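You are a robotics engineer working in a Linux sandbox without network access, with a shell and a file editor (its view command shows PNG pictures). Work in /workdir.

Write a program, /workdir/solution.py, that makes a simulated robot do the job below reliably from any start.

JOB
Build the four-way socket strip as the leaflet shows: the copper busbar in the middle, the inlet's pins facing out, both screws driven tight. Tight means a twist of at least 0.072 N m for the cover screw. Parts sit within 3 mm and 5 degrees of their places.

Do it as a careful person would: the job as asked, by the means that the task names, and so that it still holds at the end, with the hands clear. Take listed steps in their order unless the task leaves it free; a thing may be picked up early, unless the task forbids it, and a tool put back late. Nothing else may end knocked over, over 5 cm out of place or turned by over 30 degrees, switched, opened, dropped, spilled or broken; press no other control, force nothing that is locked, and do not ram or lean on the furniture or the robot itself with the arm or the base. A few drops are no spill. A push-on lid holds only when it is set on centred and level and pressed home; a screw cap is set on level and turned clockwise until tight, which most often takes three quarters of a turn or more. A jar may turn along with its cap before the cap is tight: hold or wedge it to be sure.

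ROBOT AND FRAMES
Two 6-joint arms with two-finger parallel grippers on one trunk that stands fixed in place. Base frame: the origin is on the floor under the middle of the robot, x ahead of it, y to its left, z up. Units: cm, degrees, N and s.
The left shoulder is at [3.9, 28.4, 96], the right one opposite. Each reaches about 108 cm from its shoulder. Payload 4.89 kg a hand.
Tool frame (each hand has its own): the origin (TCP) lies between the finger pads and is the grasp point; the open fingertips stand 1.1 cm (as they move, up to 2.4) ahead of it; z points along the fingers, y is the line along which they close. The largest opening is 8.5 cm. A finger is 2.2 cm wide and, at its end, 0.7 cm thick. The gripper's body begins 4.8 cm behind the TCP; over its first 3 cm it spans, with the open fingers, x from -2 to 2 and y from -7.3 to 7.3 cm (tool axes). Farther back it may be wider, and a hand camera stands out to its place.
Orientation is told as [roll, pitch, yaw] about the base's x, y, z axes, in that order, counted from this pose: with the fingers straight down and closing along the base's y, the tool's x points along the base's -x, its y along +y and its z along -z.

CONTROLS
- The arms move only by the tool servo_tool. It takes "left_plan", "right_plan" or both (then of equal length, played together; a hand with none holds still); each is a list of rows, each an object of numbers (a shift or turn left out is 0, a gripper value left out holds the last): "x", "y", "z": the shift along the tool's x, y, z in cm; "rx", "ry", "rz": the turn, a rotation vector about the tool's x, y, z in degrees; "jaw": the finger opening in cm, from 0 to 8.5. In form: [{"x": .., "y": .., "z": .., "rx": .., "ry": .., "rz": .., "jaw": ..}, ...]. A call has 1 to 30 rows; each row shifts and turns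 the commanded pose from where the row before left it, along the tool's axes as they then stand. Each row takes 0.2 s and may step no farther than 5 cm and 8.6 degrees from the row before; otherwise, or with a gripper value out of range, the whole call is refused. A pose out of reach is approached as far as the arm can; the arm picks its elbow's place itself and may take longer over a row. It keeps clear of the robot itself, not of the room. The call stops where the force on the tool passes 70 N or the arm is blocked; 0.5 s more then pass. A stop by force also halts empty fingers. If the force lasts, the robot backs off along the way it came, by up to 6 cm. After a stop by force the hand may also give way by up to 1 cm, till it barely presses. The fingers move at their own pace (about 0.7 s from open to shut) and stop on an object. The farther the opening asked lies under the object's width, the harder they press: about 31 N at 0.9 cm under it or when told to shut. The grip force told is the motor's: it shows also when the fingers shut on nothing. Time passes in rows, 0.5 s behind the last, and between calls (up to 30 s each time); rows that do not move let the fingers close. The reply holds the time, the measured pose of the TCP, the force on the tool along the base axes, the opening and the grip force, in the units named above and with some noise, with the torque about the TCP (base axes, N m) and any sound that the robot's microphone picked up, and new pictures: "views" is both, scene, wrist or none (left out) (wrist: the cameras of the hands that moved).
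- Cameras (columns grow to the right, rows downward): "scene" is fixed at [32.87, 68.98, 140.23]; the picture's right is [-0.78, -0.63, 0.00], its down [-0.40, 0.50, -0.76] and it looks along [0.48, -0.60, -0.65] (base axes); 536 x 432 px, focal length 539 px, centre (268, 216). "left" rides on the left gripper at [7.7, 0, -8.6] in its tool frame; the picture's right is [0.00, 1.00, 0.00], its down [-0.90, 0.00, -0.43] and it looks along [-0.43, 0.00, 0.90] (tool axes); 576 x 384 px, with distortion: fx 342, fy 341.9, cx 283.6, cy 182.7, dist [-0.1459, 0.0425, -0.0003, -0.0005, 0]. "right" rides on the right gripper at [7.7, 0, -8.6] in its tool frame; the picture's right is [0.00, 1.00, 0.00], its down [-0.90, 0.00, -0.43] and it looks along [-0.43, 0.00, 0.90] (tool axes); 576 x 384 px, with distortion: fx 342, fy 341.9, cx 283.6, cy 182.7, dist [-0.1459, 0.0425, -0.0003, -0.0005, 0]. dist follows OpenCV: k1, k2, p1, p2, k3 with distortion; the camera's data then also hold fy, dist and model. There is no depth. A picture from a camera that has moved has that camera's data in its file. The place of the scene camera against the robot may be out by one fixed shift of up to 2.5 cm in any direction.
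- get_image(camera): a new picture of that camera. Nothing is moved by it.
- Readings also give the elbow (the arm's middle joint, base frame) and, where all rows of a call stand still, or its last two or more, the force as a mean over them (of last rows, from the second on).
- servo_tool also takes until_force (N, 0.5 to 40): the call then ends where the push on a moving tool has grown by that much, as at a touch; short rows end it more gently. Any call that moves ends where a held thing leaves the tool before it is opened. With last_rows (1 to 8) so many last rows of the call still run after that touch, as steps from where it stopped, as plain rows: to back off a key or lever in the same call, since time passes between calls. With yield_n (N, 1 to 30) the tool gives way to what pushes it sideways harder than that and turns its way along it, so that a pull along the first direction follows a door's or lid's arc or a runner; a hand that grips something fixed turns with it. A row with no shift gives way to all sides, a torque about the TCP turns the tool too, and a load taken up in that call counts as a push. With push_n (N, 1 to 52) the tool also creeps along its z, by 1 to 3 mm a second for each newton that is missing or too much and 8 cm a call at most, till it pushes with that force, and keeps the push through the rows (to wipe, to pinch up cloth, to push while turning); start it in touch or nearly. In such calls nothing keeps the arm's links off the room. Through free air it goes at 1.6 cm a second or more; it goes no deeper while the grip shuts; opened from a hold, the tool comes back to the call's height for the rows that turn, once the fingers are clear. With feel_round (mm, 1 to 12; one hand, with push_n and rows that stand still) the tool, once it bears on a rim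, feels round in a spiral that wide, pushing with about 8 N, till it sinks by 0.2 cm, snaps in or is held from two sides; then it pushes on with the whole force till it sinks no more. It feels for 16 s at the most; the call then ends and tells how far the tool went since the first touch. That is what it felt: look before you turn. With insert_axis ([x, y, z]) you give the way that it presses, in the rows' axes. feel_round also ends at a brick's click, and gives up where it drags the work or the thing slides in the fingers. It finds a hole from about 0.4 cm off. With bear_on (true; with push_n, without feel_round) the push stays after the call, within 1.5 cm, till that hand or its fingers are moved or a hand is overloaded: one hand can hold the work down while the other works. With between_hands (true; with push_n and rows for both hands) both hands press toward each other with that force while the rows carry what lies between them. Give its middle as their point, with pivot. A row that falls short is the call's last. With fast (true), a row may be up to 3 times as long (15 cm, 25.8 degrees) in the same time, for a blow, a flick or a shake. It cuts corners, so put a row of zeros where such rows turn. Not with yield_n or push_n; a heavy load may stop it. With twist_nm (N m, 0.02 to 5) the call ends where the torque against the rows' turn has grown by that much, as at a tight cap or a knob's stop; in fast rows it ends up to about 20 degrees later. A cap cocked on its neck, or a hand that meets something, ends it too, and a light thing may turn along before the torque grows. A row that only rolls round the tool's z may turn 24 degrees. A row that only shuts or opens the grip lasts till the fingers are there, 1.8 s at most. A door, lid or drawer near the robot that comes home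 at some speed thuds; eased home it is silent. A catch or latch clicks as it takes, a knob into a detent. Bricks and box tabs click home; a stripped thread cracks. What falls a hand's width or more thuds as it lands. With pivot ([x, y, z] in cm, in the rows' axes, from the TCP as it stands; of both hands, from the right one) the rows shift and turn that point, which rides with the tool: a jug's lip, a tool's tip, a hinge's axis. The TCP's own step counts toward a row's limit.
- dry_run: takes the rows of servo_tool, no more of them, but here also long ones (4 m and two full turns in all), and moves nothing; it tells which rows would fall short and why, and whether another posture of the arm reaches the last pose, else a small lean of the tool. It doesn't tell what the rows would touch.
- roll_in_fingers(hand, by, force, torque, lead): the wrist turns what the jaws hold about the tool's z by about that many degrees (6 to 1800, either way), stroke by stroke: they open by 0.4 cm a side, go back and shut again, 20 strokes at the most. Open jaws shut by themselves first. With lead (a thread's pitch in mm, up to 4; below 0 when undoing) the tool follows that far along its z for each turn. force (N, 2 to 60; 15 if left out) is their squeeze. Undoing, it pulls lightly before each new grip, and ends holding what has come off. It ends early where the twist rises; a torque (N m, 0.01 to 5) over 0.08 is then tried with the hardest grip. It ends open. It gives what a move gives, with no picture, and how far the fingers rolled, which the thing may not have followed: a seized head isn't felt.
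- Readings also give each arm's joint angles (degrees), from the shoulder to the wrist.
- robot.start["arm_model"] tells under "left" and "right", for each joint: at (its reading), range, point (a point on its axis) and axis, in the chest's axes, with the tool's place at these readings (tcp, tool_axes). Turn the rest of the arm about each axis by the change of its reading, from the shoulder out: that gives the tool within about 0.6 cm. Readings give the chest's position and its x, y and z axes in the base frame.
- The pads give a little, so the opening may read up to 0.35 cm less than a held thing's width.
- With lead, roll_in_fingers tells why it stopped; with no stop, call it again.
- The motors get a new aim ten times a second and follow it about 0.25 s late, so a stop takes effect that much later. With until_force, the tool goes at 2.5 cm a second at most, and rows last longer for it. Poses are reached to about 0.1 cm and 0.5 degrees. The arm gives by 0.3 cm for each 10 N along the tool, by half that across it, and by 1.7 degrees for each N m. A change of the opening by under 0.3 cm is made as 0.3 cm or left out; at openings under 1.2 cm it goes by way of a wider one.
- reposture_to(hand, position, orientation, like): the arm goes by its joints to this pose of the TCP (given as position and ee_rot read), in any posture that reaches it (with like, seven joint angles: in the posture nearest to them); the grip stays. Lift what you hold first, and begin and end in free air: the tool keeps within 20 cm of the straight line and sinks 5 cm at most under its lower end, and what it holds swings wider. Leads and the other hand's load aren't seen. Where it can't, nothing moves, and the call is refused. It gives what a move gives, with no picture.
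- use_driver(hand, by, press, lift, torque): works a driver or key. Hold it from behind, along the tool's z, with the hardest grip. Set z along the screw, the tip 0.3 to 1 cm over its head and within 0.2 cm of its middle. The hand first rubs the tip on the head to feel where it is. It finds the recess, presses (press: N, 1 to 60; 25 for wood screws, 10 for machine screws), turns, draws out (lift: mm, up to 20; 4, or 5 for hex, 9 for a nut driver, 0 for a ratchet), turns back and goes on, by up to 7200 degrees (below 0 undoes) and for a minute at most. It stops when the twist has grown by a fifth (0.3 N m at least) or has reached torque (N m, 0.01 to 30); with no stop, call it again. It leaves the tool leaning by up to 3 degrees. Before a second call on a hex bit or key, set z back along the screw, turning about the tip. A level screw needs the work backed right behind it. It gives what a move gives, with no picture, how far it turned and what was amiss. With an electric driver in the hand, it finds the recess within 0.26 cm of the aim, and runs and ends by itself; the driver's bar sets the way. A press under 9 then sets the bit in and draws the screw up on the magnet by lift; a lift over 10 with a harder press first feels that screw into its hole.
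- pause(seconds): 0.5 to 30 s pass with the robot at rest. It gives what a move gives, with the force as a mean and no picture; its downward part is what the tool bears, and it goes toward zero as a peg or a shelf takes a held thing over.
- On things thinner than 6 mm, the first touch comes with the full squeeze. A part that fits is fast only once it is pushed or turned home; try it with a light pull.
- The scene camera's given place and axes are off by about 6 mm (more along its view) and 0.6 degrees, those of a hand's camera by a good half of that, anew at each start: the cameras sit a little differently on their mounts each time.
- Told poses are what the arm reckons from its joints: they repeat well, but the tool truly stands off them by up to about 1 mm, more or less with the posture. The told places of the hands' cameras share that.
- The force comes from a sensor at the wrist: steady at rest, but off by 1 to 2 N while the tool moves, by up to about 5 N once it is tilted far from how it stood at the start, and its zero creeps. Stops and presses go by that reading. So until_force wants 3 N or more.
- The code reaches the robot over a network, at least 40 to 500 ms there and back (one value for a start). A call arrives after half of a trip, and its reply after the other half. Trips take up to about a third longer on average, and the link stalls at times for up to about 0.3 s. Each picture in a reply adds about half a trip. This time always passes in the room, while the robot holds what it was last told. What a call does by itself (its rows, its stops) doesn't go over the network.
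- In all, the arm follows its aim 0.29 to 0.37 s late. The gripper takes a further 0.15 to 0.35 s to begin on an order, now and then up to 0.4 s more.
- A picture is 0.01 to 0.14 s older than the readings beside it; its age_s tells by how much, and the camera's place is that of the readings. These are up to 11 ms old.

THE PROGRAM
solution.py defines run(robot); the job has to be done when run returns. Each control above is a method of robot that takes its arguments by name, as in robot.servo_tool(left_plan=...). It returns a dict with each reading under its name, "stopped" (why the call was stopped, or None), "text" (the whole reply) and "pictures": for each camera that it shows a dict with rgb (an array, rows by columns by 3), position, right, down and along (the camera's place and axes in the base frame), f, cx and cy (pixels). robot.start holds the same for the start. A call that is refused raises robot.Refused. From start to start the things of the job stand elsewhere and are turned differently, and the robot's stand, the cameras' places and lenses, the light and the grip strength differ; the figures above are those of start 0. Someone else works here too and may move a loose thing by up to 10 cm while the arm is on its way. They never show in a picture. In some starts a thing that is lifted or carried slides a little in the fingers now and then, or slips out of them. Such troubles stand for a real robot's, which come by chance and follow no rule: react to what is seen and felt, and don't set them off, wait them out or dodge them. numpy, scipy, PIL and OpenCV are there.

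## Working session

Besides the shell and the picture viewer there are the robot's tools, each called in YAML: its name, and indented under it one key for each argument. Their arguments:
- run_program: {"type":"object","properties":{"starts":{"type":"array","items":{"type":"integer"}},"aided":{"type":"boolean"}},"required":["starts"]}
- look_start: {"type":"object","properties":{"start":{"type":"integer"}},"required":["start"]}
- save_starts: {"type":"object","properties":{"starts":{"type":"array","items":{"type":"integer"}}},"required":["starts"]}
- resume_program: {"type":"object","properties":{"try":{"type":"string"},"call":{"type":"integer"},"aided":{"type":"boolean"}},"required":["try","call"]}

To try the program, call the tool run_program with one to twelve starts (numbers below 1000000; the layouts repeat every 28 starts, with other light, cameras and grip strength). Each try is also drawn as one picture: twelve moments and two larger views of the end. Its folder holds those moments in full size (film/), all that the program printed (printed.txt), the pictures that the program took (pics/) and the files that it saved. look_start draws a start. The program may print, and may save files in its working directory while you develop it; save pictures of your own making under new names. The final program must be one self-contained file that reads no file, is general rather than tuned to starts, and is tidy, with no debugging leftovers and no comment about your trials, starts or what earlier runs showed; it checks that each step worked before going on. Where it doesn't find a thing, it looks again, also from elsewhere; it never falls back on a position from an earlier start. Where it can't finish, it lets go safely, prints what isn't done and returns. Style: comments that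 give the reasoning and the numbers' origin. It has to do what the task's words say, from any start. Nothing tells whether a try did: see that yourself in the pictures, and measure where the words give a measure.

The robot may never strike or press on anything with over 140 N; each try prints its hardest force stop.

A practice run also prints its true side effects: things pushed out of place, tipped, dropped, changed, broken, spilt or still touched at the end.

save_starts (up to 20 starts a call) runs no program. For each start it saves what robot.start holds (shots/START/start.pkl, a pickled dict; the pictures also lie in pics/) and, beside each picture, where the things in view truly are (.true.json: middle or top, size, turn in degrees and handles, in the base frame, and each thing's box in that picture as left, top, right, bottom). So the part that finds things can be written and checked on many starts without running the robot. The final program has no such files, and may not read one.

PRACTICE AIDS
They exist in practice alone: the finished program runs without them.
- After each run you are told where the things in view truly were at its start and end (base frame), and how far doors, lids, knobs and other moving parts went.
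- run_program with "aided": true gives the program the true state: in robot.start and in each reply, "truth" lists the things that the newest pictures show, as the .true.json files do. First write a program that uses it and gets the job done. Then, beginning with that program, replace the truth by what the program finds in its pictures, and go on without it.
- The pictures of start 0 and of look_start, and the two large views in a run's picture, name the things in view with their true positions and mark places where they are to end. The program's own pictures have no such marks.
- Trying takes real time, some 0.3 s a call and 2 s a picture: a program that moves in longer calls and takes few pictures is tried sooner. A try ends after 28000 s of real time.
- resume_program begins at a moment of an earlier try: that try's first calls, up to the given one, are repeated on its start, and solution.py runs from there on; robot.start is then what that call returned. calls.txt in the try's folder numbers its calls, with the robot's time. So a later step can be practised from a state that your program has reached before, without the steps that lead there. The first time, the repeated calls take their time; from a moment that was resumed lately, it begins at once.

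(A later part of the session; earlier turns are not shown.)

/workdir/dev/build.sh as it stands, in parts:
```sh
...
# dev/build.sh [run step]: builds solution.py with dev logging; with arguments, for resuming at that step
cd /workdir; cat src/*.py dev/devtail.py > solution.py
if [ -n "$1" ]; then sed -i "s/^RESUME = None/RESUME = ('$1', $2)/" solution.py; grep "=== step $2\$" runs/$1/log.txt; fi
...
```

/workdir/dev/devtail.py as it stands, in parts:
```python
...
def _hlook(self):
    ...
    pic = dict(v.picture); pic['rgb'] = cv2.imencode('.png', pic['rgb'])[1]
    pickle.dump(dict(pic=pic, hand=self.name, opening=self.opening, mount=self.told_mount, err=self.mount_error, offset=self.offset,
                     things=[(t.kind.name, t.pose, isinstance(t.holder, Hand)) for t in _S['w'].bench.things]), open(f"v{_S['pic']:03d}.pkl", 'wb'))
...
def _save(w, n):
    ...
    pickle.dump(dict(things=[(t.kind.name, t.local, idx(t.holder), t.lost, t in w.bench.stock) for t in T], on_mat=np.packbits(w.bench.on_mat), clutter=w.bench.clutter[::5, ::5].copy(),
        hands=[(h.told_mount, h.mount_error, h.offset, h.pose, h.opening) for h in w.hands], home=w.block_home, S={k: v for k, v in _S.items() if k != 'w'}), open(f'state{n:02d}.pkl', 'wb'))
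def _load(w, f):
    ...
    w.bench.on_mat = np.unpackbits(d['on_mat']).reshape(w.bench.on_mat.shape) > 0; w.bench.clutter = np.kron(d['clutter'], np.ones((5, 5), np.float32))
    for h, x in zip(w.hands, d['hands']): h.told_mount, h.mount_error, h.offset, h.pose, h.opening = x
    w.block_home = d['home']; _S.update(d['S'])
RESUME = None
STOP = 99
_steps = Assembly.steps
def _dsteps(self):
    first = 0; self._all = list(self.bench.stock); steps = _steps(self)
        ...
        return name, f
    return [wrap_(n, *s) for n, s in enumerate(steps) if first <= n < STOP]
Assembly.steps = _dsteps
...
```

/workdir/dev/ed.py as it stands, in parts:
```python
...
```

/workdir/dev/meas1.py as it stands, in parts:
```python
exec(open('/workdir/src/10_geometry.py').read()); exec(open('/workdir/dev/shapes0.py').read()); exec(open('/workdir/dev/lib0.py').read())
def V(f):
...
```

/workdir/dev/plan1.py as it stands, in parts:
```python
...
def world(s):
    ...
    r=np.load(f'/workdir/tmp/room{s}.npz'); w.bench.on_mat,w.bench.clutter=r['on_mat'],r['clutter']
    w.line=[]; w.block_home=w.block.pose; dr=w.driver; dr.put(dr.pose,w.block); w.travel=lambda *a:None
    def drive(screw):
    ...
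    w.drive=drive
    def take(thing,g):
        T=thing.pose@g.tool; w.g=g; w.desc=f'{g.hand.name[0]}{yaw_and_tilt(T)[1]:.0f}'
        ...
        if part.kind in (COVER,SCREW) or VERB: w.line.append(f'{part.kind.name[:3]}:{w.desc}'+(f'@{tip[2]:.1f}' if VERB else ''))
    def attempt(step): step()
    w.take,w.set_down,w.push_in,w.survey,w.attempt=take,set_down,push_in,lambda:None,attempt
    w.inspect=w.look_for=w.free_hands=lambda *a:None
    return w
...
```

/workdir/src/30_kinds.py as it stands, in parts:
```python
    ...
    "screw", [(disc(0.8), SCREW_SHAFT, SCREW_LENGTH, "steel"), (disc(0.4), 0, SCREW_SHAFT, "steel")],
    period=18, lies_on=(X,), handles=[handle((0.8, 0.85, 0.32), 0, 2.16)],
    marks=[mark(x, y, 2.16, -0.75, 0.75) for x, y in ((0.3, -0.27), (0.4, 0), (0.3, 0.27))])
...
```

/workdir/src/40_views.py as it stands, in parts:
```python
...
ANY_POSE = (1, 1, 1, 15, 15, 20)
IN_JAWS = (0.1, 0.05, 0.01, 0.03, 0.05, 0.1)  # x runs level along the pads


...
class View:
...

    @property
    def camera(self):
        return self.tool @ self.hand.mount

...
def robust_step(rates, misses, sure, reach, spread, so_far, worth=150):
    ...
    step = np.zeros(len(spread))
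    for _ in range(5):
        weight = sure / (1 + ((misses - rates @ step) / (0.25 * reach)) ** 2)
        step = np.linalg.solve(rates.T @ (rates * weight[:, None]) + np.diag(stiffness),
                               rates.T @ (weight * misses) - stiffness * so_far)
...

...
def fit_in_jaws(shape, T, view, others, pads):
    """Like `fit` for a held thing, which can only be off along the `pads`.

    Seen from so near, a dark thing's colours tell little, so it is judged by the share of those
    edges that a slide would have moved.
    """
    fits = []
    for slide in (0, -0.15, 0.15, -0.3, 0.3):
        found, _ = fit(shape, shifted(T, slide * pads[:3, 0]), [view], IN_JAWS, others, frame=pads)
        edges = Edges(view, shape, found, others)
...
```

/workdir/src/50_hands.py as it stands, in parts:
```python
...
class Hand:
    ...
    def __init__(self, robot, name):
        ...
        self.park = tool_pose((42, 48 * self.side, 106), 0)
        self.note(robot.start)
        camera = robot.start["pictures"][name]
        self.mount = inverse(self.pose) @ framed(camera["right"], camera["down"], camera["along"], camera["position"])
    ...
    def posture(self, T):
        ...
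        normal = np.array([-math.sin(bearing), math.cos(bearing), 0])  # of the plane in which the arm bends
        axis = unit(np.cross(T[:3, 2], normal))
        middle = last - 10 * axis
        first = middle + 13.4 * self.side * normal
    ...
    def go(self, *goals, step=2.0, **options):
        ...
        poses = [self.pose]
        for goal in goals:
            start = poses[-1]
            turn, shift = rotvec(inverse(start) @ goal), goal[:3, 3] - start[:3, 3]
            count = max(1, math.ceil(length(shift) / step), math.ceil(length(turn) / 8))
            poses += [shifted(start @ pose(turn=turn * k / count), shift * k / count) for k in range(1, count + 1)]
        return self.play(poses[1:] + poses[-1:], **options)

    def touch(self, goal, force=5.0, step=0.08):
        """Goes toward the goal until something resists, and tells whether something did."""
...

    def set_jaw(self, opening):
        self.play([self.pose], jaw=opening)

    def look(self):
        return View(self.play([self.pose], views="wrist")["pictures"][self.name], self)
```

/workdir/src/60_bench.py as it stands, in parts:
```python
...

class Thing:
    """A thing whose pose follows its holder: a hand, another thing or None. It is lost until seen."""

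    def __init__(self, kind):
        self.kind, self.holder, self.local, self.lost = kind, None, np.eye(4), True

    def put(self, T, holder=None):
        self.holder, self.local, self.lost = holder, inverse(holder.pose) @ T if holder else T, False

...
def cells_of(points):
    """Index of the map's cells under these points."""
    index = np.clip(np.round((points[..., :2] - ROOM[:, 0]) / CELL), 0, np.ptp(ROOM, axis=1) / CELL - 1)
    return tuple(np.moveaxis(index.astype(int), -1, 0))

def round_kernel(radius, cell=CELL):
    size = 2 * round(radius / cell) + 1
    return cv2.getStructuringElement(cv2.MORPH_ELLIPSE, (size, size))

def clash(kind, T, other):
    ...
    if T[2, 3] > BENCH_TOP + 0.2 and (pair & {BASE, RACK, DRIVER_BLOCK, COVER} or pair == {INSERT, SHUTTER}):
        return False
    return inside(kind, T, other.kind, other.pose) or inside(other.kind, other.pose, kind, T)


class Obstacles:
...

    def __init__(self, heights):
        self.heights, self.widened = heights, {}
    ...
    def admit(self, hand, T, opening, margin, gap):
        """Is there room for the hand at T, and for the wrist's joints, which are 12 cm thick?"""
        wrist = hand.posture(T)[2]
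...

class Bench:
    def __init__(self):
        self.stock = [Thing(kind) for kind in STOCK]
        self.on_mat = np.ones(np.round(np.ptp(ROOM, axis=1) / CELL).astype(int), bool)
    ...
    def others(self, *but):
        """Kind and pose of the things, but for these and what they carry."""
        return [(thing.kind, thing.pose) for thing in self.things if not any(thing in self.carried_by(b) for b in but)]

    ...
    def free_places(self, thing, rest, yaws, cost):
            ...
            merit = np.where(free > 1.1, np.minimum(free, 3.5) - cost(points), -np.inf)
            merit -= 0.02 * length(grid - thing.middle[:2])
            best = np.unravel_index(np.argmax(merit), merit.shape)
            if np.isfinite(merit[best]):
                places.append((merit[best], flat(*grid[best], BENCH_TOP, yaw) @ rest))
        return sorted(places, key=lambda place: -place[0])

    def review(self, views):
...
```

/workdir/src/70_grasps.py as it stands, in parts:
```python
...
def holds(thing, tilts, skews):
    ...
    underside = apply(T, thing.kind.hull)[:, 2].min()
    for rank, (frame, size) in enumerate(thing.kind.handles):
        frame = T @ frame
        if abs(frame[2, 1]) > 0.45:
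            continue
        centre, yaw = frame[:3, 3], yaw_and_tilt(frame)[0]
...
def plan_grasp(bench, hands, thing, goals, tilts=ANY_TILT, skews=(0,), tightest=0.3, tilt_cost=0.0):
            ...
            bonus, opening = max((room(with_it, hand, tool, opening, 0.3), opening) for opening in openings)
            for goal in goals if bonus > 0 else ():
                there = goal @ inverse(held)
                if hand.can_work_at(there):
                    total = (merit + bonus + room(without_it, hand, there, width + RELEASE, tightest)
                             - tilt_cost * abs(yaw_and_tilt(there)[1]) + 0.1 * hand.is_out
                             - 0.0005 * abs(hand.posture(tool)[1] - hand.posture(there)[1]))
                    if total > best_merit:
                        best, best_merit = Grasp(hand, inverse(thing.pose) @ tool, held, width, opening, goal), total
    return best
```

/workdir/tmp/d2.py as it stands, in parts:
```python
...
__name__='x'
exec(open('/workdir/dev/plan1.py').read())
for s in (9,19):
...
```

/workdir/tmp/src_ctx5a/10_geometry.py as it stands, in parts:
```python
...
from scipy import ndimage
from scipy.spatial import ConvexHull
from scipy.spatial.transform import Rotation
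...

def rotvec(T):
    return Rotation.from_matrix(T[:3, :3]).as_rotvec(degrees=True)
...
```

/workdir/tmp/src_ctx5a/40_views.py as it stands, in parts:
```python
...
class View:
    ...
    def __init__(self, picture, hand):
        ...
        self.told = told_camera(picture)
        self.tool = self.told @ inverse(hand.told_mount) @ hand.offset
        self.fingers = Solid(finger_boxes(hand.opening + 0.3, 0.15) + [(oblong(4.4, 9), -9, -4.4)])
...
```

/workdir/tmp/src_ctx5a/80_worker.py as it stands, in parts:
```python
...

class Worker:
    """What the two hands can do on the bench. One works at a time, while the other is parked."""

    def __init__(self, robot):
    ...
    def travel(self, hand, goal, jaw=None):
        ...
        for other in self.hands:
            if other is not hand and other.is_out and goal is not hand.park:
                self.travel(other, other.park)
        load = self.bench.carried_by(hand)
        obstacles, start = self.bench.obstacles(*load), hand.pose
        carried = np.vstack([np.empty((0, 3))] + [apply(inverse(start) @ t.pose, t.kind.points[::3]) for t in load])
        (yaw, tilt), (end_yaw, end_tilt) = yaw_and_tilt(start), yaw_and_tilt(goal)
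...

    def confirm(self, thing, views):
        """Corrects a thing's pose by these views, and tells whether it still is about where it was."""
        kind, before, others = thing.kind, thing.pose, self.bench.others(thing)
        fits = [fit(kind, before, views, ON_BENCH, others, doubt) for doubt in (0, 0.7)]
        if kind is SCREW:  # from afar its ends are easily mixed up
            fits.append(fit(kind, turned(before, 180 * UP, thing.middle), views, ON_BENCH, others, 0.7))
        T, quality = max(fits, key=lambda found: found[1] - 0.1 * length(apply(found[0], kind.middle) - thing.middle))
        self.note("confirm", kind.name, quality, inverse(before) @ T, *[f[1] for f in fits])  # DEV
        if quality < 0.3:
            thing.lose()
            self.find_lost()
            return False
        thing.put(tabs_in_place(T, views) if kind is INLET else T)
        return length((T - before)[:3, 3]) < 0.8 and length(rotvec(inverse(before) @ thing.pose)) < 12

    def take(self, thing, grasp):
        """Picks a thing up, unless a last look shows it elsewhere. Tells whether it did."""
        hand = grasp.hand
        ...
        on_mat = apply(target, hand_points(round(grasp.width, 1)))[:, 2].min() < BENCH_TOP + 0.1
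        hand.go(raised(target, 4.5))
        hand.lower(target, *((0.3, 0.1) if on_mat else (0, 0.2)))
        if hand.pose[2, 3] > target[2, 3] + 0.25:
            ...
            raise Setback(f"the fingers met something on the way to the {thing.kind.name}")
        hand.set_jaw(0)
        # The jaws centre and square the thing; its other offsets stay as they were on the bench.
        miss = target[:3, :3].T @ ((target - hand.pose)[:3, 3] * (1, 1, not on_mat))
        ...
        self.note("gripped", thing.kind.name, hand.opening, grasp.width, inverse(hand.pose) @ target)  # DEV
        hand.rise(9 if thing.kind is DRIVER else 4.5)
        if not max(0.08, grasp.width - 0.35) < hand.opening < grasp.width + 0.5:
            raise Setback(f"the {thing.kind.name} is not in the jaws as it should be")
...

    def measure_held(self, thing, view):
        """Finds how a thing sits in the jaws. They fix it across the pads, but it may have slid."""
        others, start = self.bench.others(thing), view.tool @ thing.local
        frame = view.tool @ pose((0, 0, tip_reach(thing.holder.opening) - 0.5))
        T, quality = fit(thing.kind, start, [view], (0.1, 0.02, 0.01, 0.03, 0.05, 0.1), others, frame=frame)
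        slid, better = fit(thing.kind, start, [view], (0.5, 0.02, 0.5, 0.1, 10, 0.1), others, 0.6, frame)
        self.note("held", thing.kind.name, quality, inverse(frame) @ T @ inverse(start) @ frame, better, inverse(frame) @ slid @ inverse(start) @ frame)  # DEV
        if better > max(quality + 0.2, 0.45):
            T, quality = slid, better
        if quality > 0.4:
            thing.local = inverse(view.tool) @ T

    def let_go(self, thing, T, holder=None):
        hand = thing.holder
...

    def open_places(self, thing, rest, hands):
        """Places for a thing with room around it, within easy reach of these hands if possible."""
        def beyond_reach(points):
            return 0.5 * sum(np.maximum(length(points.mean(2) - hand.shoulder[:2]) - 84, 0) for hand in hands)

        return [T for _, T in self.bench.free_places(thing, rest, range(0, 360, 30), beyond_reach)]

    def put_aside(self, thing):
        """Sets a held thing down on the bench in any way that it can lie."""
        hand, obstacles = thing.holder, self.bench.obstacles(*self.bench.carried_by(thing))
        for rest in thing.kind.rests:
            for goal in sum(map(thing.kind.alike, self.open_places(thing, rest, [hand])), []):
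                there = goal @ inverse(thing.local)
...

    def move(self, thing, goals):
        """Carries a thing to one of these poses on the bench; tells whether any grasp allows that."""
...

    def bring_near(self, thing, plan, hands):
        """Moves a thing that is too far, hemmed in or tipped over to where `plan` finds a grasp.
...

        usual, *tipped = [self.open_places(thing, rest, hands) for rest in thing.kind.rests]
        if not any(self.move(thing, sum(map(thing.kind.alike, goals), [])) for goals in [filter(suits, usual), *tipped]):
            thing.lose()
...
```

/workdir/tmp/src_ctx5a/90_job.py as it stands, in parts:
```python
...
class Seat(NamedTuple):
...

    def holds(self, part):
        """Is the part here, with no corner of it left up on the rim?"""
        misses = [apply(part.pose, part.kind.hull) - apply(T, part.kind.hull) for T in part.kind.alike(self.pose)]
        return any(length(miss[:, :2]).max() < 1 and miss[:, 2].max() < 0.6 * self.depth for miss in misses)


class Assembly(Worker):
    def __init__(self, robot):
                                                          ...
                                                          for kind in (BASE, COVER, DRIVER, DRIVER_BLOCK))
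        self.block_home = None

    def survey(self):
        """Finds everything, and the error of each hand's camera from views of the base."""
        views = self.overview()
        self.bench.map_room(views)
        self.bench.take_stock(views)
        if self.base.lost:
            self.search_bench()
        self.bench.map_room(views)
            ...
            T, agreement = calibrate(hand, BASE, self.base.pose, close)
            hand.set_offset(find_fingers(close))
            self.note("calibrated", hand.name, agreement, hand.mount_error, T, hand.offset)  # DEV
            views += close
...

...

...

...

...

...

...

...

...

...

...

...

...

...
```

```bash
cd /workdir; export OMP_NUM_THREADS=1 OPENBLAS_NUM_THREADS=1; cat > dev/p1.py <<'E'
exec(open('/workdir/dev/ed.py').read())
sub('src/10_geometry.py','import ConvexHull','import ConvexHull, KDTree')
f='src/30_kinds.py'
sub(f,'period=18, lies_on=(X,), handles=[handle((0.8, 0.85, 0.32), 0, 2.16)],','period=18, lies_on=(X,), handles=[handle((0.8, 0.85, 0.32), 0, 2.16, yaw * UP) for yaw in range(0, 180, 18)],')
f='src/40_views.py'
sub(f,'''IN_JAWS = (0.1, 0.05, 0.01, 0.03, 0.05, 0.1)  # x runs level along the pads
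''','')
sub(f,'''    """Like `fit` for a held thing, which can only be off along the `pads`.

    Seen from so near, a dark thing's colours tell little, so it is judged by the share of those
    edges that a slide would have moved.
    """
    fits = []
''','''    """Like `fit` for a held thing, which is squared by the `pads` and can only be off along their x.

    Seen from so near, a dark thing's colours tell little, so it is judged by the share of those
    edges that a slide would have moved.
    """
    fits, skew = [], 3 if shape is SCREW else 0.1  # a screw's head is too short to be squared well
''')
sub(f,'[view], IN_JAWS, others, frame=pads)','[view], (0.1, 0.05, 0.01, 0.03, 0.05, skew), others, frame=pads)')
f='src/50_hands.py'
sub(f,'''        self.note(robot.start)
''','''        self.pads = np.eye(4)  # in the tool's frame: where they last gripped, with the axes that were level then
        self.note(robot.start)
''')
sub(f,'''    def set_jaw(self, opening):
        self.play([self.pose], jaw=opening)
''','''    def set_jaw(self, opening):
        self.play([self.pose], jaw=opening)

    def grip(self):
        self.set_jaw(0)
        self.pads = pose((0, 0, tip_reach(self.opening) - 0.5), (0, yaw_and_tilt(self.pose)[1], 0))

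    def back_off(self, by):
        self.go(self.pose @ pose((0, 0, -by)))
''')
f='src/80_worker.py'
sub(f,'''            if other is not hand and other.is_out and goal is not hand.park:
                self.travel(other, other.park)
        load = self.bench.carried_by(hand)
        obstacles, start = self.bench.obstacles(*load), hand.pose
''','''            if other is not hand and other.is_out and goal is not hand.park and not self.bench.carried_by(other):
                self.travel(other, other.park)
        load = self.bench.carried_by(hand)
        obstacles, start = self.bench.obstacles(*self.hands), hand.pose
''')
sub(f,'hand.told_mount','hand.mount')
between(f,'    def confirm(','    def take(','''    def confirm(self, thing, views):
        """Corrects a thing's pose by these views, and tells whether it still is about where it was."""
        kind, before, others = thing.kind, thing.pose, self.bench.others(thing)
        start = right_way_round(kind, before, views, others)
        fits = [fit(self.bench.shape_of(thing), start, views, ON_BENCH, others, doubt) for doubt in (0, 0.7)]
        T, quality = max(fits, key=lambda found: found[1] - 0.1 * length((found[0] - start)[:3, 3]))
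        self.note("confirm", kind.name, quality, inverse(before) @ T, *[f[1] for f in fits])  # DEV
        if quality < 0.3:
            thing.lose()
            self.find_lost()
            return False
        if kind is LENS and T[2, 2] > 0.9:  # it is round, so its yaw means nothing
            T = T @ flat(0, 0, 0, yaw_of(before) - yaw_of(T))
        thing.put(right_way_round(kind, T, views, others))
        return length((T - before)[:3, 3]) < 0.8 and length(rotvec(inverse(before) @ thing.pose)) < 12

''')
sub(f,'''        hand.go(raised(target, 4.5))
        hand.lower(target''','''        hand.go(raised(target, 4.5))
        hand.lower(target''')
sub(f,'''        hand.set_jaw(0)
        # The jaws''','''        hand.grip()
        # The jaws''')
between(f,'    def measure_held(','    def let_go(','''    def measure_held(self, thing, view):
        """Finds how a thing sits in the jaws. One view cannot tell which way it has slid, if it has."""
        hand = thing.holder
        T, quality = fit_in_jaws(thing.kind, thing.pose, view, self.bench.others(thing), hand.pose @ hand.pads)
        self.note("held", thing.kind.name, quality, inverse(hand.pose @ hand.pads) @ T @ inverse(thing.pose) @ hand.pose @ hand.pads)  # DEV
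        if quality < 0.28 or length(apply(T, thing.kind.middle) - thing.middle) > 0.22:
            raise Setback(f"the {thing.kind.name} has slid in the fingers")
        thing.put(T, hand)

''')
sub(f,'self.bench.obstacles(*self.bench.carried_by(thing))','self.bench.obstacles(thing)')
sub(f,'''    def bring_near(self''','''    def meeting(self, thing, taker):
        """Where a long thing, held by its side, can be taken by its top: the hands lean toward each other.

        Gives the giver's pose, the taker's in the thing's frame, and the width that the taker grips.
        """
        giver, found = thing.holder, []
        for yaw, lean, flip, (frame, size) in itertools.product(range(0, 360, 20), (-45, 45), (0, 180), thing.kind.handles):
            T = flat(*MEETING_PLACE, yaw) @ pose(turn=lean * X) @ pose(-thing.kind.middle)
            grip = frame @ tool_pose((0, 0, tip_reach(size[1]) - 0.1 * size[2]), flip)
            poses = {giver: T @ inverse(thing.local), taker: T @ grip}
            if frame[2, 2] > 0.9 and all(hand.reaches(at, 5) and at[2, 2] < -0.5 and at[1, 2] * hand.side < -0.5
                                         for hand, at in poses.items()):
                giving, taking = (apply(at, hand_points(6.0)) for at in poses.values())
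                if KDTree(giving).query(taking)[0].min() > 1.5:
                    effort = sum(abs(hand.posture(at)[1]) for hand, at in poses.items()) + 10 * abs(frame[0, 3])
                    found.append((effort, poses[giver], grip, size[1]))
        if not found:
            raise Setback(f"the hands cannot pass the {thing.kind.name} to each other")
        return min(found, key=lambda meeting: meeting[0])[1:]

    def hand_over(self, thing):
        giver, kind = thing.holder, thing.kind
        taker = next(hand for hand in self.hands if hand is not giver)
        for last_try in (False, True):
            giving, grip, width = self.meeting(thing, taker)
            self.travel(giver, giving)
            self.travel(taker, thing.pose @ grip @ pose((0, 0, -14)), jaw=min(width + 3, 8.5))
            try:
                taker.back_off(-9)
                views = [taker.look()]
                T, quality = fit(kind, thing.pose, views, (0.3, 0.1, 0.3, 0.1, 8, 0.1), (), 0.7, giver.pose @ giver.pads)
                self.note("offered", quality, inverse(thing.pose) @ T, len(kind.marks) and mark_contrast(kind, T, views, ()))  # DEV
                thing.put(T if quality > 0.3 else thing.pose, giver)
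                if len(kind.marks) and mark_contrast(kind, thing.pose, views, ()) < 0.25 and not last_try:
                    thing.put(thing.pose @ turned(np.eye(4), 180 * X, kind.middle), giver)  # that was its underside
                    continue
                taker.go(thing.pose @ grip, step=0.6)
                taker.grip()
                if taker.opening > 0.08:
                    thing.put(thing.pose, taker)
                    return giver.set_jaw(giver.opening + 2)
            finally:
                (taker if thing.holder is giver else giver).back_off(14)
        raise Setback(f"the other hand missed the {kind.name}")

    def stand_up(self, thing):
        """Stands a thing that is too long for the jaws up from its side; tells whether any grasp allows that."""
        grasp = plan_grasp(self.bench, self.hands, thing, [raised(thing.pose, 8)], UPRIGHT)
        if grasp and self.take(thing, grasp):
            self.hand_over(thing)
            self.put_aside(thing)
            self.look_for([thing], 0.3)
            self.search_bench()
        return grasp is not None

    def bring_near(self''')
sub(f,'''        usual, *tipped =''','''        if thing.kind in (COPPER, BRASS, COVER) and abs(thing.pose[2, 2]) < 0.5 and self.stand_up(thing):
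            return
        usual, *tipped =''')
sub(f,'''

class Worker:''','''
MEETING_PLACE = (68, 0, BENCH_TOP + 14)  # of the hands: between them, and well inside the bench's edge


class Worker:''')
sub('src/60_bench.py','''return [(thing.kind, thing.pose) for thing in self.things if not any(thing in self.carried_by(b) for b in but)]''',
 '''left_out = [thing for holder in but for thing in self.carried_by(holder)]
        return [(thing.kind, thing.pose) for thing in self.things if thing not in left_out]''')

f='src/90_job.py'
sub(f,'''        return any(length(miss[:, :2]).max() < 1 and miss[:, 2].max() < 0.6 * self.depth for miss in misses)
''','''        return any(length(miss[:, :2]).max() < 1 and -0.5 < miss[:, 2].min() and miss[:, 2].max() < 0.6 * self.depth
                   for miss in misses)
''')
sub(f,'''        self.block_home = None

''','''        self.block_home = None
        stock = self.bench.all
        busbars, inserts = zip(stock(BRASS) + stock(COPPER), BUSBAR_SEATS), zip(stock(INSERT), ((x, 0) for x in SOCKETS))
        self.seats = {  # in the leaflet's order
            **{part: Seat(self.base, pose((*place, POCKET_FLOOR)), 0.7) for part, place in [*busbars, *inserts]},
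            **{part: Seat(insert, pose((0, 0, RECESS_FLOOR)), 0.3) for part, insert in zip(stock(SHUTTER), stock(INSERT))},
            **{stock(kind)[0]: Seat(self.base, pose((*place, POCKET_FLOOR)), 0.7) for kind, place in SMALL_SEATS.items()}}

''')
sub(f,'''            hand.set_offset(find_fingers(close))
            self.note("calibrated", hand.name, agreement, hand.mount_error, T, hand.offset)  # DEV
''','''            self.note("calibrated", hand.name, agreement, hand.mount, T)  # DEV
''')
sub(f,'''            hand.go(hand.within_reach(goal(depth + 4)), goal(depth + 1.6))
            hand.go(goal(depth + 0.6), step=0.6)
''','''            hand.go(hand.within_reach(goal(depth + 4)))
            hand.descend(goal(depth + 1.6), goal(depth + 0.6))
''')
sub(f,'''            hand.touch(raised(hand.pose, -depth - 0.6 - 0.4 * (part.kind is not SCREW)))
''','''            hand.touch(goal(-0.8), press)
''')
sub(f,'''                hand.touch(raised(hand.pose, -depth))
''','''                hand.touch(raised(hand.pose, -depth - 0.8), press)
''')
sub(f,'''        hand, depth = part.holder, seat.depth
''','''        hand, depth, press = part.holder, seat.depth, 5 if part.kind is SCREW else 12
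''')
between(f,'    def inspect(','    def fit_part(','''    def sits(self, part, seat, views):
        """Measures from these views how the part has come to sit. If not well, it counts as lost."""
        shape, others = self.bench.shape_of(part), self.bench.others(part)
        fits = [fit(shape, seat.pose, views, ANY_POSE, others, doubt) for doubt in (0, 0.7)]
        T, quality = max(fits, key=lambda found: found[1])
        if part.kind is COVER and quality > 0.3 and np.ptp(apply(T, COVER.hull)[:, 2]) < 3.5 and abs(T[2, 3] - seat.pose[2, 3]) < 0.25:
            self.base.put(flat(*T[:2, 3], BENCH_TOP, yaw_of(T)))  # it is down all round, so the hidden base went with it
        part.put(right_way_round(part.kind, T, views, others) if part.kind is INLET else T)
        self.note("inspect", part.kind.name, quality, inverse(seat.pose) @ T, seat.holds(part), *[f[1] for f in fits])  # DEV
        if quality < 0.25 or not seat.holds(part):
            part.lose()
            return False
        part.put(seat.pose, seat.holder)
        return True

    def inspect(self, part, seat):
        views = self.look_round(part.middle, 3, 18 + part.kind.radius / 3)
        if part.kind is not COVER:
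            self.confirm(seat.holder.root, views)
        if not self.sits(part, seat, views):
            raise Setback(f"the {part.kind.name} does not sit as it should")

''')
between(f,'        if not seat.holds(part):\n            grasp','    @property\n    def driving_hand','''        if part.holder is not seat.holder:
            grasp = None if seat.holds(part) else self.fetch(part, plan, self.hands)
            seat = seat.turned_like(part, grasp.goal if grasp else part.pose)
            if grasp:
                self.push_in(part, seat)
            self.inspect(part, seat)

    def check_parts(self):
        """Looks the parts over once more, and refits any that later work has jolted out of its seat."""
        views = [view for x in (-11, 0, 9) for view in self.look_round(apply(self.base.pose, (x, 0, 2)), 2, 21)]
        self.confirm(self.base, views)
        for part, seat in self.seats.items():
            if part.holder is seat.holder and part.kind not in (COPPER, BRASS):  # the inserts hold those down
                self.sits(part, seat.turned_like(part, part.pose), views)
        self.find_lost()
        for part, seat in self.seats.items():
            self.fit_part(part, seat)

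''')
sub(f,'''    def holds(self, part):''','''    def turned_like(self, part, T):
        """This seat in the one of the part's equivalent turns that is nearest to T."""
        return self._replace(local=min(part.kind.alike(self.local),
                                       key=lambda local: length(rotvec(inverse(T) @ self.holder.pose @ local))))

    def holds(self, part):''')
between(f,'    def fit_cover(','    def drive(','''    def fit_cover(self):
        seat = Seat(self.base, pose((0, 0, COVER_SEAT)), 0.5)
        if length(self.cover.middle - self.base.middle) > 4:  # else it is on already, perhaps askew
            if not self.place_base():
                raise Setback("there is no place for the base within the screwdriver's reach")
            self.check_parts()
        self.fit_part(self.cover, seat)

''')
sub(f,'''SCREW_HOLES])[:, :2]) < 1:
                return
''','''SCREW_HOLES])[:, :2]) < 1:
                return True
''')
sub(f,'''                break
        raise Setback("there is no place for the base within the screwdriver's reach")
''','''                break
        return False
''')
sub(f,'''reaches both screws upright."""''','''reaches both screws upright.

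        Tells whether it stands so. There may be room for that only once the loose parts are used up.
        """''')
sub(f,'''            if not self.move(self.base, [T for merit, T in places if merit > places[0][0] - 0.3]):''',
'''            places = [T for _, T in places if beyond_reach(apply(T, [(x, 0, 0) for x in SCREW_HOLES])[:, :2]) < 1]
            if not self.move(self.base, places):''')
between(f,'        def fitting(part, holder','    def free_hands(','''        screws = self.bench.all(SCREW)
        return [
            ("finding the parts", self.survey),
            ("placing the base", self.place_base),
            *((f"fitting the {part.kind.name}", functools.partial(self.fit_part, part, seat)) for part, seat in self.seats.items()),
            ("fitting the cover", self.fit_cover),
            *(("fitting the screw", functools.partial(self.fit_part, screw, Seat(self.base, pose((x, 0, STRIP_TOP - 0.6)), 0.6), (60, 55)))
              for screw, x in zip(screws, SCREW_HOLES)),
            *(("driving the screw", functools.partial(self.drive, screw)) for screw in screws),
            ("putting the screwdriver back", self.tidy_up)]

''')
sub(f,'''        for _ in range(5):
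            try:
                if last:''','''        for _ in range(12):
            try:
                if last:''')
sub(f,'''            self.inspect(self.driver, seat)
            self.driver.put(seat.pose, self.block)
''','''            self.inspect(self.driver, seat)
''')
f='dev/devtail.py'
sub(f,'mount=self.told_mount, err=self.mount_error, offset=self.offset,','mount=self.mount, pose=self.pose,')
sub(f,'(h.told_mount, h.mount_error, h.offset, h.pose, h.opening)','(h.mount, h.pads, h.pose, h.opening)')
sub(f,'h.told_mount, h.mount_error, h.offset, h.pose, h.opening = x','h.mount, h.pads, h.pose, h.opening = x')
sub(f,'STOP = 99\n','STOP = 99\nSKIP = ()\n')
sub(f,'if first <= n < STOP]','if first <= n < STOP and n not in SKIP]')
f='dev/plan1.py'
sub(f,'w.inspect=w.look_for=w.free_hands=lambda *a:None','w.look_for=w.free_hands=w.check_parts=lambda *a:None; w.inspect=lambda p,s:p.put(s.pose,s.holder)')
E
python3 dev/p1.py; python3 dev/t1.py 1 2 3 6 9 10 > tmp/o1.txt & python3 dev/t1.py 13 14 18 20 21 22 > tmp/o2.txt; wait; cat tmp/o1.txt tmp/o2.txt;  python3 dev/plan1.py 0 6 20 26 > tmp/o1.txt & python3 dev/plan1.py 3 9 10 19; wait; cat tmp/o1.txt
```

```text
1 25s [] screw 42
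2 27s [] 
3 23s [] 
6 23s [] screw 44
9 23s [] 
10 24s [] 
13 21s [] screw 38
14 24s [] 
18 23s [] rocke 42
20 22s [] 
21 23s [] screw 39
22 25s [] 
3 35s cov:r-0 (scw:r-0>27) scr:r55 (scw:r-0>36) scr:r55
9 22s cov:r0 scr:r55 (scw:r0>15) scr:r55
10 31s cov:r-0 (scw:r-25>22) scr:r55 scr:r55 (sck:r25>12) (sck:r25>10)
19 36s cov:r-0 (scw:r0>28) scr:l55 (scw:r0>16) scr:r55 (sck:r25>10) (sck:r25>8)
0 42s (bae:r-0>10) (shr:r-25s30>42) cov:l0 (scw:r-15>28) scr:r55 (scw:l-25>25) scr:l55
6 70s (bae:r-0>41) (cor:l-0>44) (int:l-0>30) (int:l-0>41) (int:l0>22) cov:r-20 (scw:r-15>35) scr:r55 (scw:r-35s30>30) scr:r55 (sck:r25>10) (sck:r25>8)
20 87s (bae:r0>47) (brr:l-0>34) (brr:l-0>35) (cor:l-0>34) (int:l-35>33) (int:l-0>36) (cor:r-35>18) cov:r0 (scw:r-47s30>27) scr:r55 (scw:r-35>29) scr:r55 (sck:r25>21) (sck:r25>21)
26 37s (bae:r0>5) (shr:r-42s30>42) cov:r-10 (scw:r-0>25) scr:r55 (scw:r15>31) scr:l55
```

```bash
cd /workdir; export OMP_NUM_THREADS=1 OPENBLAS_NUM_THREADS=1; cat > dev/p1.py <<'E'
exec(open('/workdir/dev/ed.py').read())
sub('src/10_geometry.py','''def rotvec(T):''','''def on_the_way(start, goal, count):
    """That many poses on the straight way after `start`, up to `goal`."""
    turn, shift = rotvec(inverse(start) @ goal), goal[:3, 3] - start[:3, 3]
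    return [shifted(start @ pose(turn=turn * k / count), shift * k / count) for k in range(1, count + 1)]


def rotvec(T):''')
between('src/50_hands.py','            start = poses[-1]\n','        return self.play(poses[1:]','''            way = inverse(poses[-1]) @ goal
            count = max(1, math.ceil(length(way[:3, 3]) / step), math.ceil(length(rotvec(way)) / 8))
            poses += on_the_way(poses[-1], goal, count)
''')
f='src/60_bench.py'
sub(f,'''

class Thing:''','''LOADED = (BASE, DRIVER_BLOCK)  # things stand loose in these, so they are rather slid than lifted


class Thing:''')
sub(f,'''np.eye(4), True

''','''np.eye(4), True
        self.first_taken_at = None

''')
sub(f,'''            merit -= 0.02 * length(grid - thing.middle[:2])
''','''            merit -= 0.02 * length(grid - thing.middle[:2])
            if thing.kind in LOADED:
                start = apply(thing.pose, np.c_[footprint, np.zeros(len(footprint))])[:, :2]
                way = [room[cells_of(start + share * (points - start))].min(2) for share in np.arange(0.2, 1, 0.2)]
                merit -= 4 * (np.min(way, axis=0) < 1)
''')
f='src/80_worker.py'
sub(f,'''    def take(self, thing, grasp):
        """Picks''','''    def take(self, thing, grasp, lift=True):
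        """Picks''')
sub(f,'''        hand.grip()
        # The jaws''','''        hand.grip()
        if thing.first_taken_at is None:
            thing.first_taken_at = thing.pose
        # The jaws''')
sub(f,'''        hand.rise(9 if thing.kind is DRIVER else 4.5)
        if not max(0.08, grasp.width - 0.35) < hand.opening < grasp.width + 0.5:''','''        if lift:
            hand.rise(9 if thing.kind is DRIVER else 4.5)
        if not max(0.08, grasp.width - 0.35) < hand.opening < grasp.width + 0.6:''')
between(f,'    def open_places(','    def put_aside(','''    def open_places(self, thing, rest, hands):
        """Places for a thing with room around it, within easy reach of these hands if possible."""
        def beyond_reach(points):
            return 0.5 * sum(np.maximum(length(points.mean(2) - hand.shoulder[:2]) - 84, 0) for hand in hands)

        if thing.kind in LOADED:
            return [T for _, T in self.bench.free_places(thing, rest, yaw_of(thing.pose) + SLIGHT_TURNS, beyond_reach)]
        places = self.bench.free_places(thing, rest, range(0, 360, 30), beyond_reach)
        return [alike for _, T in places for alike in thing.kind.alike(T)]

''')
sub(f,'for goal in sum(map(thing.kind.alike, self.open_places(thing, rest, [hand])), []):','for goal in self.open_places(thing, rest, [hand]):')
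sub(f,'self.move(thing, sum(map(thing.kind.alike, goals), [])) for goals in [filter(suits, usual), *tipped])','self.move(thing, goals) for goals in [[*filter(suits, usual)], *tipped])')
between(f,'    def move(','    def meeting(','''    def can_slide(self, thing, grasp):
        obstacles = self.bench.obstacles(thing)
        return thing.kind in LOADED and all(
            obstacles.clear_of(apply(T, thing.kind.points), 0.3, 0)
            and obstacles.admit(grasp.hand, T @ inverse(grasp.held), grasp.width, 0.3, 0.12)
            for T in on_the_way(thing.pose, grasp.goal, 20))

    def move(self, thing, goals):
        """Takes a thing to one of these poses on the bench; tells whether any grasp allows that."""
        for skews in ((0,), SKEWS) if goals else ():
            grasp = plan_grasp(self.bench, self.hands, thing, goals, ANY_TILT, skews)
            if not grasp:
                continue
            slides = self.can_slide(thing, grasp)
            tips_over = angle_between(thing.pose[2, :3], grasp.goal[2, :3]) > 30
            self.note("move", thing.kind.name, grasp, slides)  # DEV
            if not self.take(thing, grasp, lift=not slides):
                return True
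            if slides:
                grasp.hand.go(grasp.goal @ inverse(thing.local), step=0.8)
                self.let_go(thing, grasp.goal)
            else:
                self.set_down(thing, grasp.goal)
            if tips_over:
                self.look_for([thing], 0.3)
                self.search_bench()
            return True
        return False

''')
sub(f,'''MEETING_PLACE = (68''','''SLIGHT_TURNS = np.array([0, -12, 12, -24, 24])
MEETING_PLACE = (68''')
f='src/90_job.py'
sub(f,'        self.block_home = None\n','        self.driving_hand = None\n')
sub(f,'        self.block_home = self.block.pose\n','        self.driving_hand = min(self.hands, key=lambda hand: length(hand.shoulder - self.block.middle))\n')
between(f,'    @property\n    def driving_hand','    def fit_cover(','''    def place_base(self):
        """Shifts the base, if need be, so that the screwdriver's hand reaches both screws upright."""
        def beyond_reach(points):
            return np.maximum(length(points - self.driving_hand.shoulder[:2]).max(-1) - 88, 0)

        for _ in range(4):
            if beyond_reach(apply(self.base.pose, [(x, 0, 0) for x in SCREW_HOLES])[:, :2]) < 1:
                return
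            places = self.bench.free_places(self.base, np.eye(4), yaw_of(self.base.pose) + SLIGHT_TURNS, beyond_reach)
            if not self.move(self.base, [T for merit, T in places if merit > places[0][0] - 0.3]):
                break
        raise Setback("there is no place for the base within the screwdriver's reach")

''')
sub(f,'''            if not self.place_base():
                raise Setback("there is no place for the base within the screwdriver's reach")
''','''            self.place_base()
''')
sub(f,'''            ("placing the base", self.place_base),
''','')
between(f,'    def tidy_up(','    def steps(','''    def tidy_up(self):
        self.put_driver_back()
        block, home = self.block, self.block.first_taken_at
        for _ in range(3):
            if home is None or length((block.pose - home)[:2, 3]) < 2.5:
                return
            # It is square, and was never turned by as much as an eighth of a turn.
            yaw = yaw_of(block.pose) + wrap(yaw_of(home) - yaw_of(block.pose), 90)
            self.move(block, [flat(*home[:3, 3] - short * X, yaw + turn) for turn in (0, -10, 10) for short in (0, 1.5)])
        raise Setback("the screwdriver's block cannot be put back")

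''')
f='dev/devtail.py'
sub(f,'home=w.block_home,','home=[t.first_taken_at for t in T], dh=w.driving_hand.name,')
sub(f,"w.block_home = d['home']; _S","w.driving_hand = w.hands[d['dh'] == 'right']\n    for t, x in zip(T, d['home']): t.first_taken_at = x\n    _S")
f='dev/plan1.py'
sub(f,'w.block_home=w.block.pose;','w.driving_hand=w.hands[1];')
sub(f,'def take(thing,g):','def take(thing,g,lift=True):\n        if thing.first_taken_at is None: thing.first_taken_at=thing.pose')
sub(f,'''    def attempt(step)''','''    def let_go(thing,goal): w.desc+='S'; set_down(thing,goal)
    w.let_go=let_go
    for h in w.hands: h.go=lambda *a,**k:None
    def attempt(step)''')
E
python3 dev/p1.py; python3 dev/plan1.py 0 6 20 26 11 > tmp/o1.txt & python3 dev/plan1.py 10 19 23 27 17 ; wait; cat tmp/o1.txt
```

```text
10 62s cov:r-0 (scw:r-25>22) scr:r55 scr:r55 (sck:r25S>12) (sck:r25S>10)
19 173s cov:r-0 (scw:r0>28) scr:l55 (scw:r0>16) scr:r55 (sck:r25S>10) (sck:r25S>8)
23 155s cov:r-0 (scw:r-0>26) scr:r55 (scw:r0>19) scr:r55 (sck:r25S>19) (sck:r25S>19)
27 97s cov:r10 (scw:r0>32) scr:l55 scr:r55s18 (sck:r-35S>11) (sck:r25S>9)
Still running in the background as job /tmp/bash_jobs.1000/4740f178ac65 (pid 6254).
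```

```bash
cd /workdir; export OMP_NUM_THREADS=1 OPENBLAS_NUM_THREADS=1; kill -- -$(cat /tmp/bash_jobs.1000/4740f178ac65/pid); cat tmp/o1.txt; cat > dev/p1.py <<'E'
exec(open('/workdir/dev/ed.py').read())
f='src/70_grasps.py'
sub(f,'''    for rank, (frame, size) in enumerate(thing.kind.handles):
        frame = T @ frame
        if abs(frame[2, 1]) > 0.45:
''','''    most_level = min(abs((T @ frame)[2, 1]) for frame, _ in thing.kind.handles)
    for rank, (frame, size) in enumerate(thing.kind.handles):
        frame = T @ frame
        if abs(frame[2, 1]) > min(most_level + 0.15, 0.5):
''')
E
python3 dev/p1.py; python3 -m cProfile -s cumtime dev/plan1.py 19 | head -40 | cut -c1-150
```

```text
0 76s (shr:r-25s30>40) (bae:l-0S>13) cov:l-0 (scw:r-15>22) scr:r55s18 (scw:l-25>16) scr:r55s18
6 166s cov:r-20 (scw:r-15>35) scr:r55 (scw:r-35s30>31) scr:l55 (sck:r25S>10) (sck:r25S>8)
20 173s (int:l-35>32) (shr:r0>27) (bae:l0S>17) (cor:r-35>11) cov:l0 (scw:r47s30>36) scr:l55 (scw:r-35>43) scr:l55 (sck:r25S>7) (sck:r25S>5)
26 88s (shr:r-42s30>41) (bae:r0S>7) cov:r10 scr:r55 (scw:r15>33) scr:l55
19 158s bra:r0@0.8 bra:l0@0.8 cop:l-0@1.1 ins:l0@1.0 ins:l-10@1.2 ins:l-0@1.0 ins:l-10@1.2 shu:r0@0.4 shu:r0@0.4 shu:r0@0.4 shu:r-0@0.4 sur:l-0@0.9 cu
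         157631442 function calls (157557987 primitive calls) in 159.587 seconds

   Ordered by: cumulative time

   ncalls  tottime  percall  cumtime  percall filename:lineno(function)
    406/1    0.004    0.000  159.589  159.589 {built-in method builtins.exec}
        1    0.000    0.000  159.589  159.589 plan1.py:1(<module>)
        1    0.000    0.000  158.490  158.490 90_job.py:271(work)
       23    0.000    0.000  158.490    6.891 plan1.py:25(attempt)
      512    1.413    0.003  157.924    0.308 70_grasps.py:67(plan_grasp)
       20    0.000    0.000  157.372    7.869 80_worker.py:151(fetch)
       19    0.000    0.000  156.015    8.211 90_job.py:135(fit_part)
      501    0.020    0.000  155.731    0.311 90_job.py:136(plan)
        3    0.001    0.000  119.807   39.936 80_worker.py:288(bring_near)
      485    0.002    0.000  118.635    0.245 80_worker.py:293(suits)
   344210    2.848    0.000  115.236    0.000 60_bench.py:80(admit)
   152845    0.215    0.000  100.757    0.001 70_grasps.py:76(room)
   152950    0.073    0.000  100.493    0.001 {built-in method builtins.next}
   269453    0.297    0.000  100.469    0.000 70_grasps.py:78(<genexpr>)
   755933    9.734    0.000   56.702    0.000 50_hands.py:69(posture)
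   475455    8.436    0.000   53.783    0.000 60_bench.py:75(clear_of)
    18623    0.032    0.000   32.172    0.002 {built-in method builtins.max}
    62498    0.043    0.000   32.139    0.001 70_grasps.py:92(<genexpr>)
   766836    9.095    0.000   30.174    0.000 numeric.py:1556(cross)
   475504   12.131    0.000   29.296    0.000 60_bench.py:47(cells_of)
  2776012    6.332    0.000   23.598    0.000 numeric.py:1482(moveaxis)
   688440    5.608    0.000   15.550    0.000 20_shapes.py:60(disc)
     1916   15.089    0.008   15.089    0.008 {dilate}
   199353    0.247    0.000   15.086    0.000 50_hands.py:82(reaches)
  5552139    9.074    0.000   14.597    0.000 numeric.py:1420(normalize_axis_tuple)
  1052761    9.923    0.000   14.026    0.000 _index_tricks_impl.py:344(__getitem__)
  2421742    1.800    0.000   13.828    0.000 10_geometry.py:83(length)
  2421742    7.236    0.000   11.740    0.000 _linalg.py:2623(norm)
   262898    0.333    0.000   11.442    0.000 50_hands.py:86(can_work_at)
   412429    8.863    0.000    8.944    0.000 10_geometry.py:47(apply)
  1016947    0.611    0.000    8.609    0.000 fromnumeric.py:51(_wrapfunc)
   486455    0.489    0.000    7.880    0.000 fromnumeric.py:2241(clip)
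   475548    0.223    0.000    6.958    0.000 {method 'clip' of 'numpy.ndarray' objects}
   486455    6.765    0.000    6.765    0.000 _methods.py:98(_clip)
```

```bash
cd /workdir; export OMP_NUM_THREADS=1 OPENBLAS_NUM_THREADS=1; cat > dev/p1.py <<'E'
exec(open('/workdir/dev/ed.py').read())
f='src/80_worker.py'
between(f,'    def open_places(','    def put_aside(','''    def open_places(self, thing, rest, hands, suits=lambda T: True):
        """Places for a thing with room around it, within easy reach of these hands if possible."""
        def beyond_reach(points):
            return 0.5 * sum(np.maximum(length(points.mean(2) - hand.shoulder[:2]) - 84, 0) for hand in hands)

        yaws = yaw_of(thing.pose) + SLIGHT_TURNS if thing.kind in LOADED else range(0, 360, 30)
        places = [T for _, T in self.bench.free_places(thing, rest, yaws, beyond_reach) if suits(T)]
        return places if thing.kind in LOADED else [alike for T in places for alike in thing.kind.alike(T)]

''')
between(f,'        usual, *tipped =','            thing.lose()\n            raise Setback(f"no hand can take','''        usual, *tipped = thing.kind.rests
        if not (self.move(thing, self.open_places(thing, usual, hands, suits))
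                or any(self.move(thing, self.open_places(thing, rest, hands)) for rest in tipped)):
''')
f='src/60_bench.py'
sub(f,'''    def __init__(self, heights):''','''    UNDER_JOINT = np.c_[np.vstack([disc(12), disc(6)]), np.full(40, -6)]  # the wrist's joints are 12 cm thick

    def __init__(self, heights):''')
between(f,'        """Is there room for the hand at T','\n\nclass Bench','''        """Is there room for the hand at T, and for its wrist?"""
        return (self.clear_of(apply(T, hand_points(round(opening, 1))), margin, gap)
                and self.clear_of((hand.posture(T)[2][:, None] + self.UNDER_JOINT).reshape(-1, 3), 0.75, 1))
''')
between(f,'    index = np.clip(np.round((points','\n\ndef round_kernel','''    return tuple(np.clip(np.round((points[..., k] - low) / CELL).astype(int), 0, round((high - low) / CELL) - 1)
                 for k, (low, high) in enumerate(ROOM))
''')
f='src/50_hands.py'
sub(f,'''        axis = unit(np.cross(T[:3, 2], normal))
''','''        (x, y, z), (nx, ny, _) = T[:3, 2], normal
        axis = unit((-z * ny, z * nx, x * ny - y * nx))  # at right angles to the tool's z and to that normal
''')
f='src/70_grasps.py'
sub(f,'''            for goal in goals if bonus > 0 else ():
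                there = goal @ inverse(held)
                if hand.can_work_at(there):
                    total = (merit + bonus + room(without_it, hand, there, width + RELEASE, tightest)
                             - tilt_cost * abs(yaw_and_tilt(there)[1]) + 0.1 * hand.is_out
                             - 0.0005 * abs(hand.posture(tool)[1] - hand.posture(there)[1]))
                    if total > best_merit:
''','''            for goal in goals:
                there = goal @ inverse(held)
                total = merit + bonus - tilt_cost * abs(yaw_and_tilt(there)[1]) + 0.1 * hand.is_out
                if total + 0.5 > best_merit and hand.can_work_at(there):
                    total += room(without_it, hand, there, width + RELEASE, tightest)
                    total -= 0.0005 * abs(hand.posture(tool)[1] - hand.posture(there)[1])
                    if total > best_merit:
''')
E
python3 dev/p1.py; python3 dev/plan1.py 0 6 20 26 11 > tmp/o1.txt & python3 dev/plan1.py 10 19 23 27 17 ; wait; cat tmp/o1.txt
```

```text
10 9s cov:r-0 (scw:r-25>22) scr:r55 scr:r55 (sck:r25S>12) (sck:r25S>10)
19 11s cov:r-0 (scw:r0>28) scr:l55 (scw:r0>16) scr:r55 (sck:r25S>10) (sck:r25S>8)
23 8s cov:r-0 (scw:r-0>26) scr:r55 (scw:r0>19) scr:r55 (sck:r25S>19) (sck:r25S>19)
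27 11s cov:r10 (scw:r0>32) scr:l55 (scw:r0>26) scr:l55 (sck:r-35S>11) (sck:r25S>9)
17 19s (cor:l-47s30>47) (int:l-15>28) cov:r0 (scw:r-42s15>44) scr:l55 scr:r55
0 15s (shr:r-25s30>40) (bae:l-0S>13) cov:l-0 !!no hand can take the screw where it lies
6 11s cov:r-20 (scw:r-15>35) scr:r55 (scw:r-35s30>31) scr:l55 (sck:r25S>10) (sck:r25S>8)
20 17s (int:l-35>32) (shr:r0>27) (bae:l0S>17) (cor:r-35>11) cov:l0 (scw:r47s30>36) scr:l55 (scw:r-35>43) scr:l55 (sck:r25S>7) (sck:r25S>5)
26 11s (shr:r-42s30>41) (bae:r0S>7) cov:r10 scr:r55 (scw:r15>33) scr:l55
11 13s (shr:r-35>45) cov:r0 scr:r55 (scw:r0>5) scr:r55 (sck:r25S>10) (sck:r25S>8)
```

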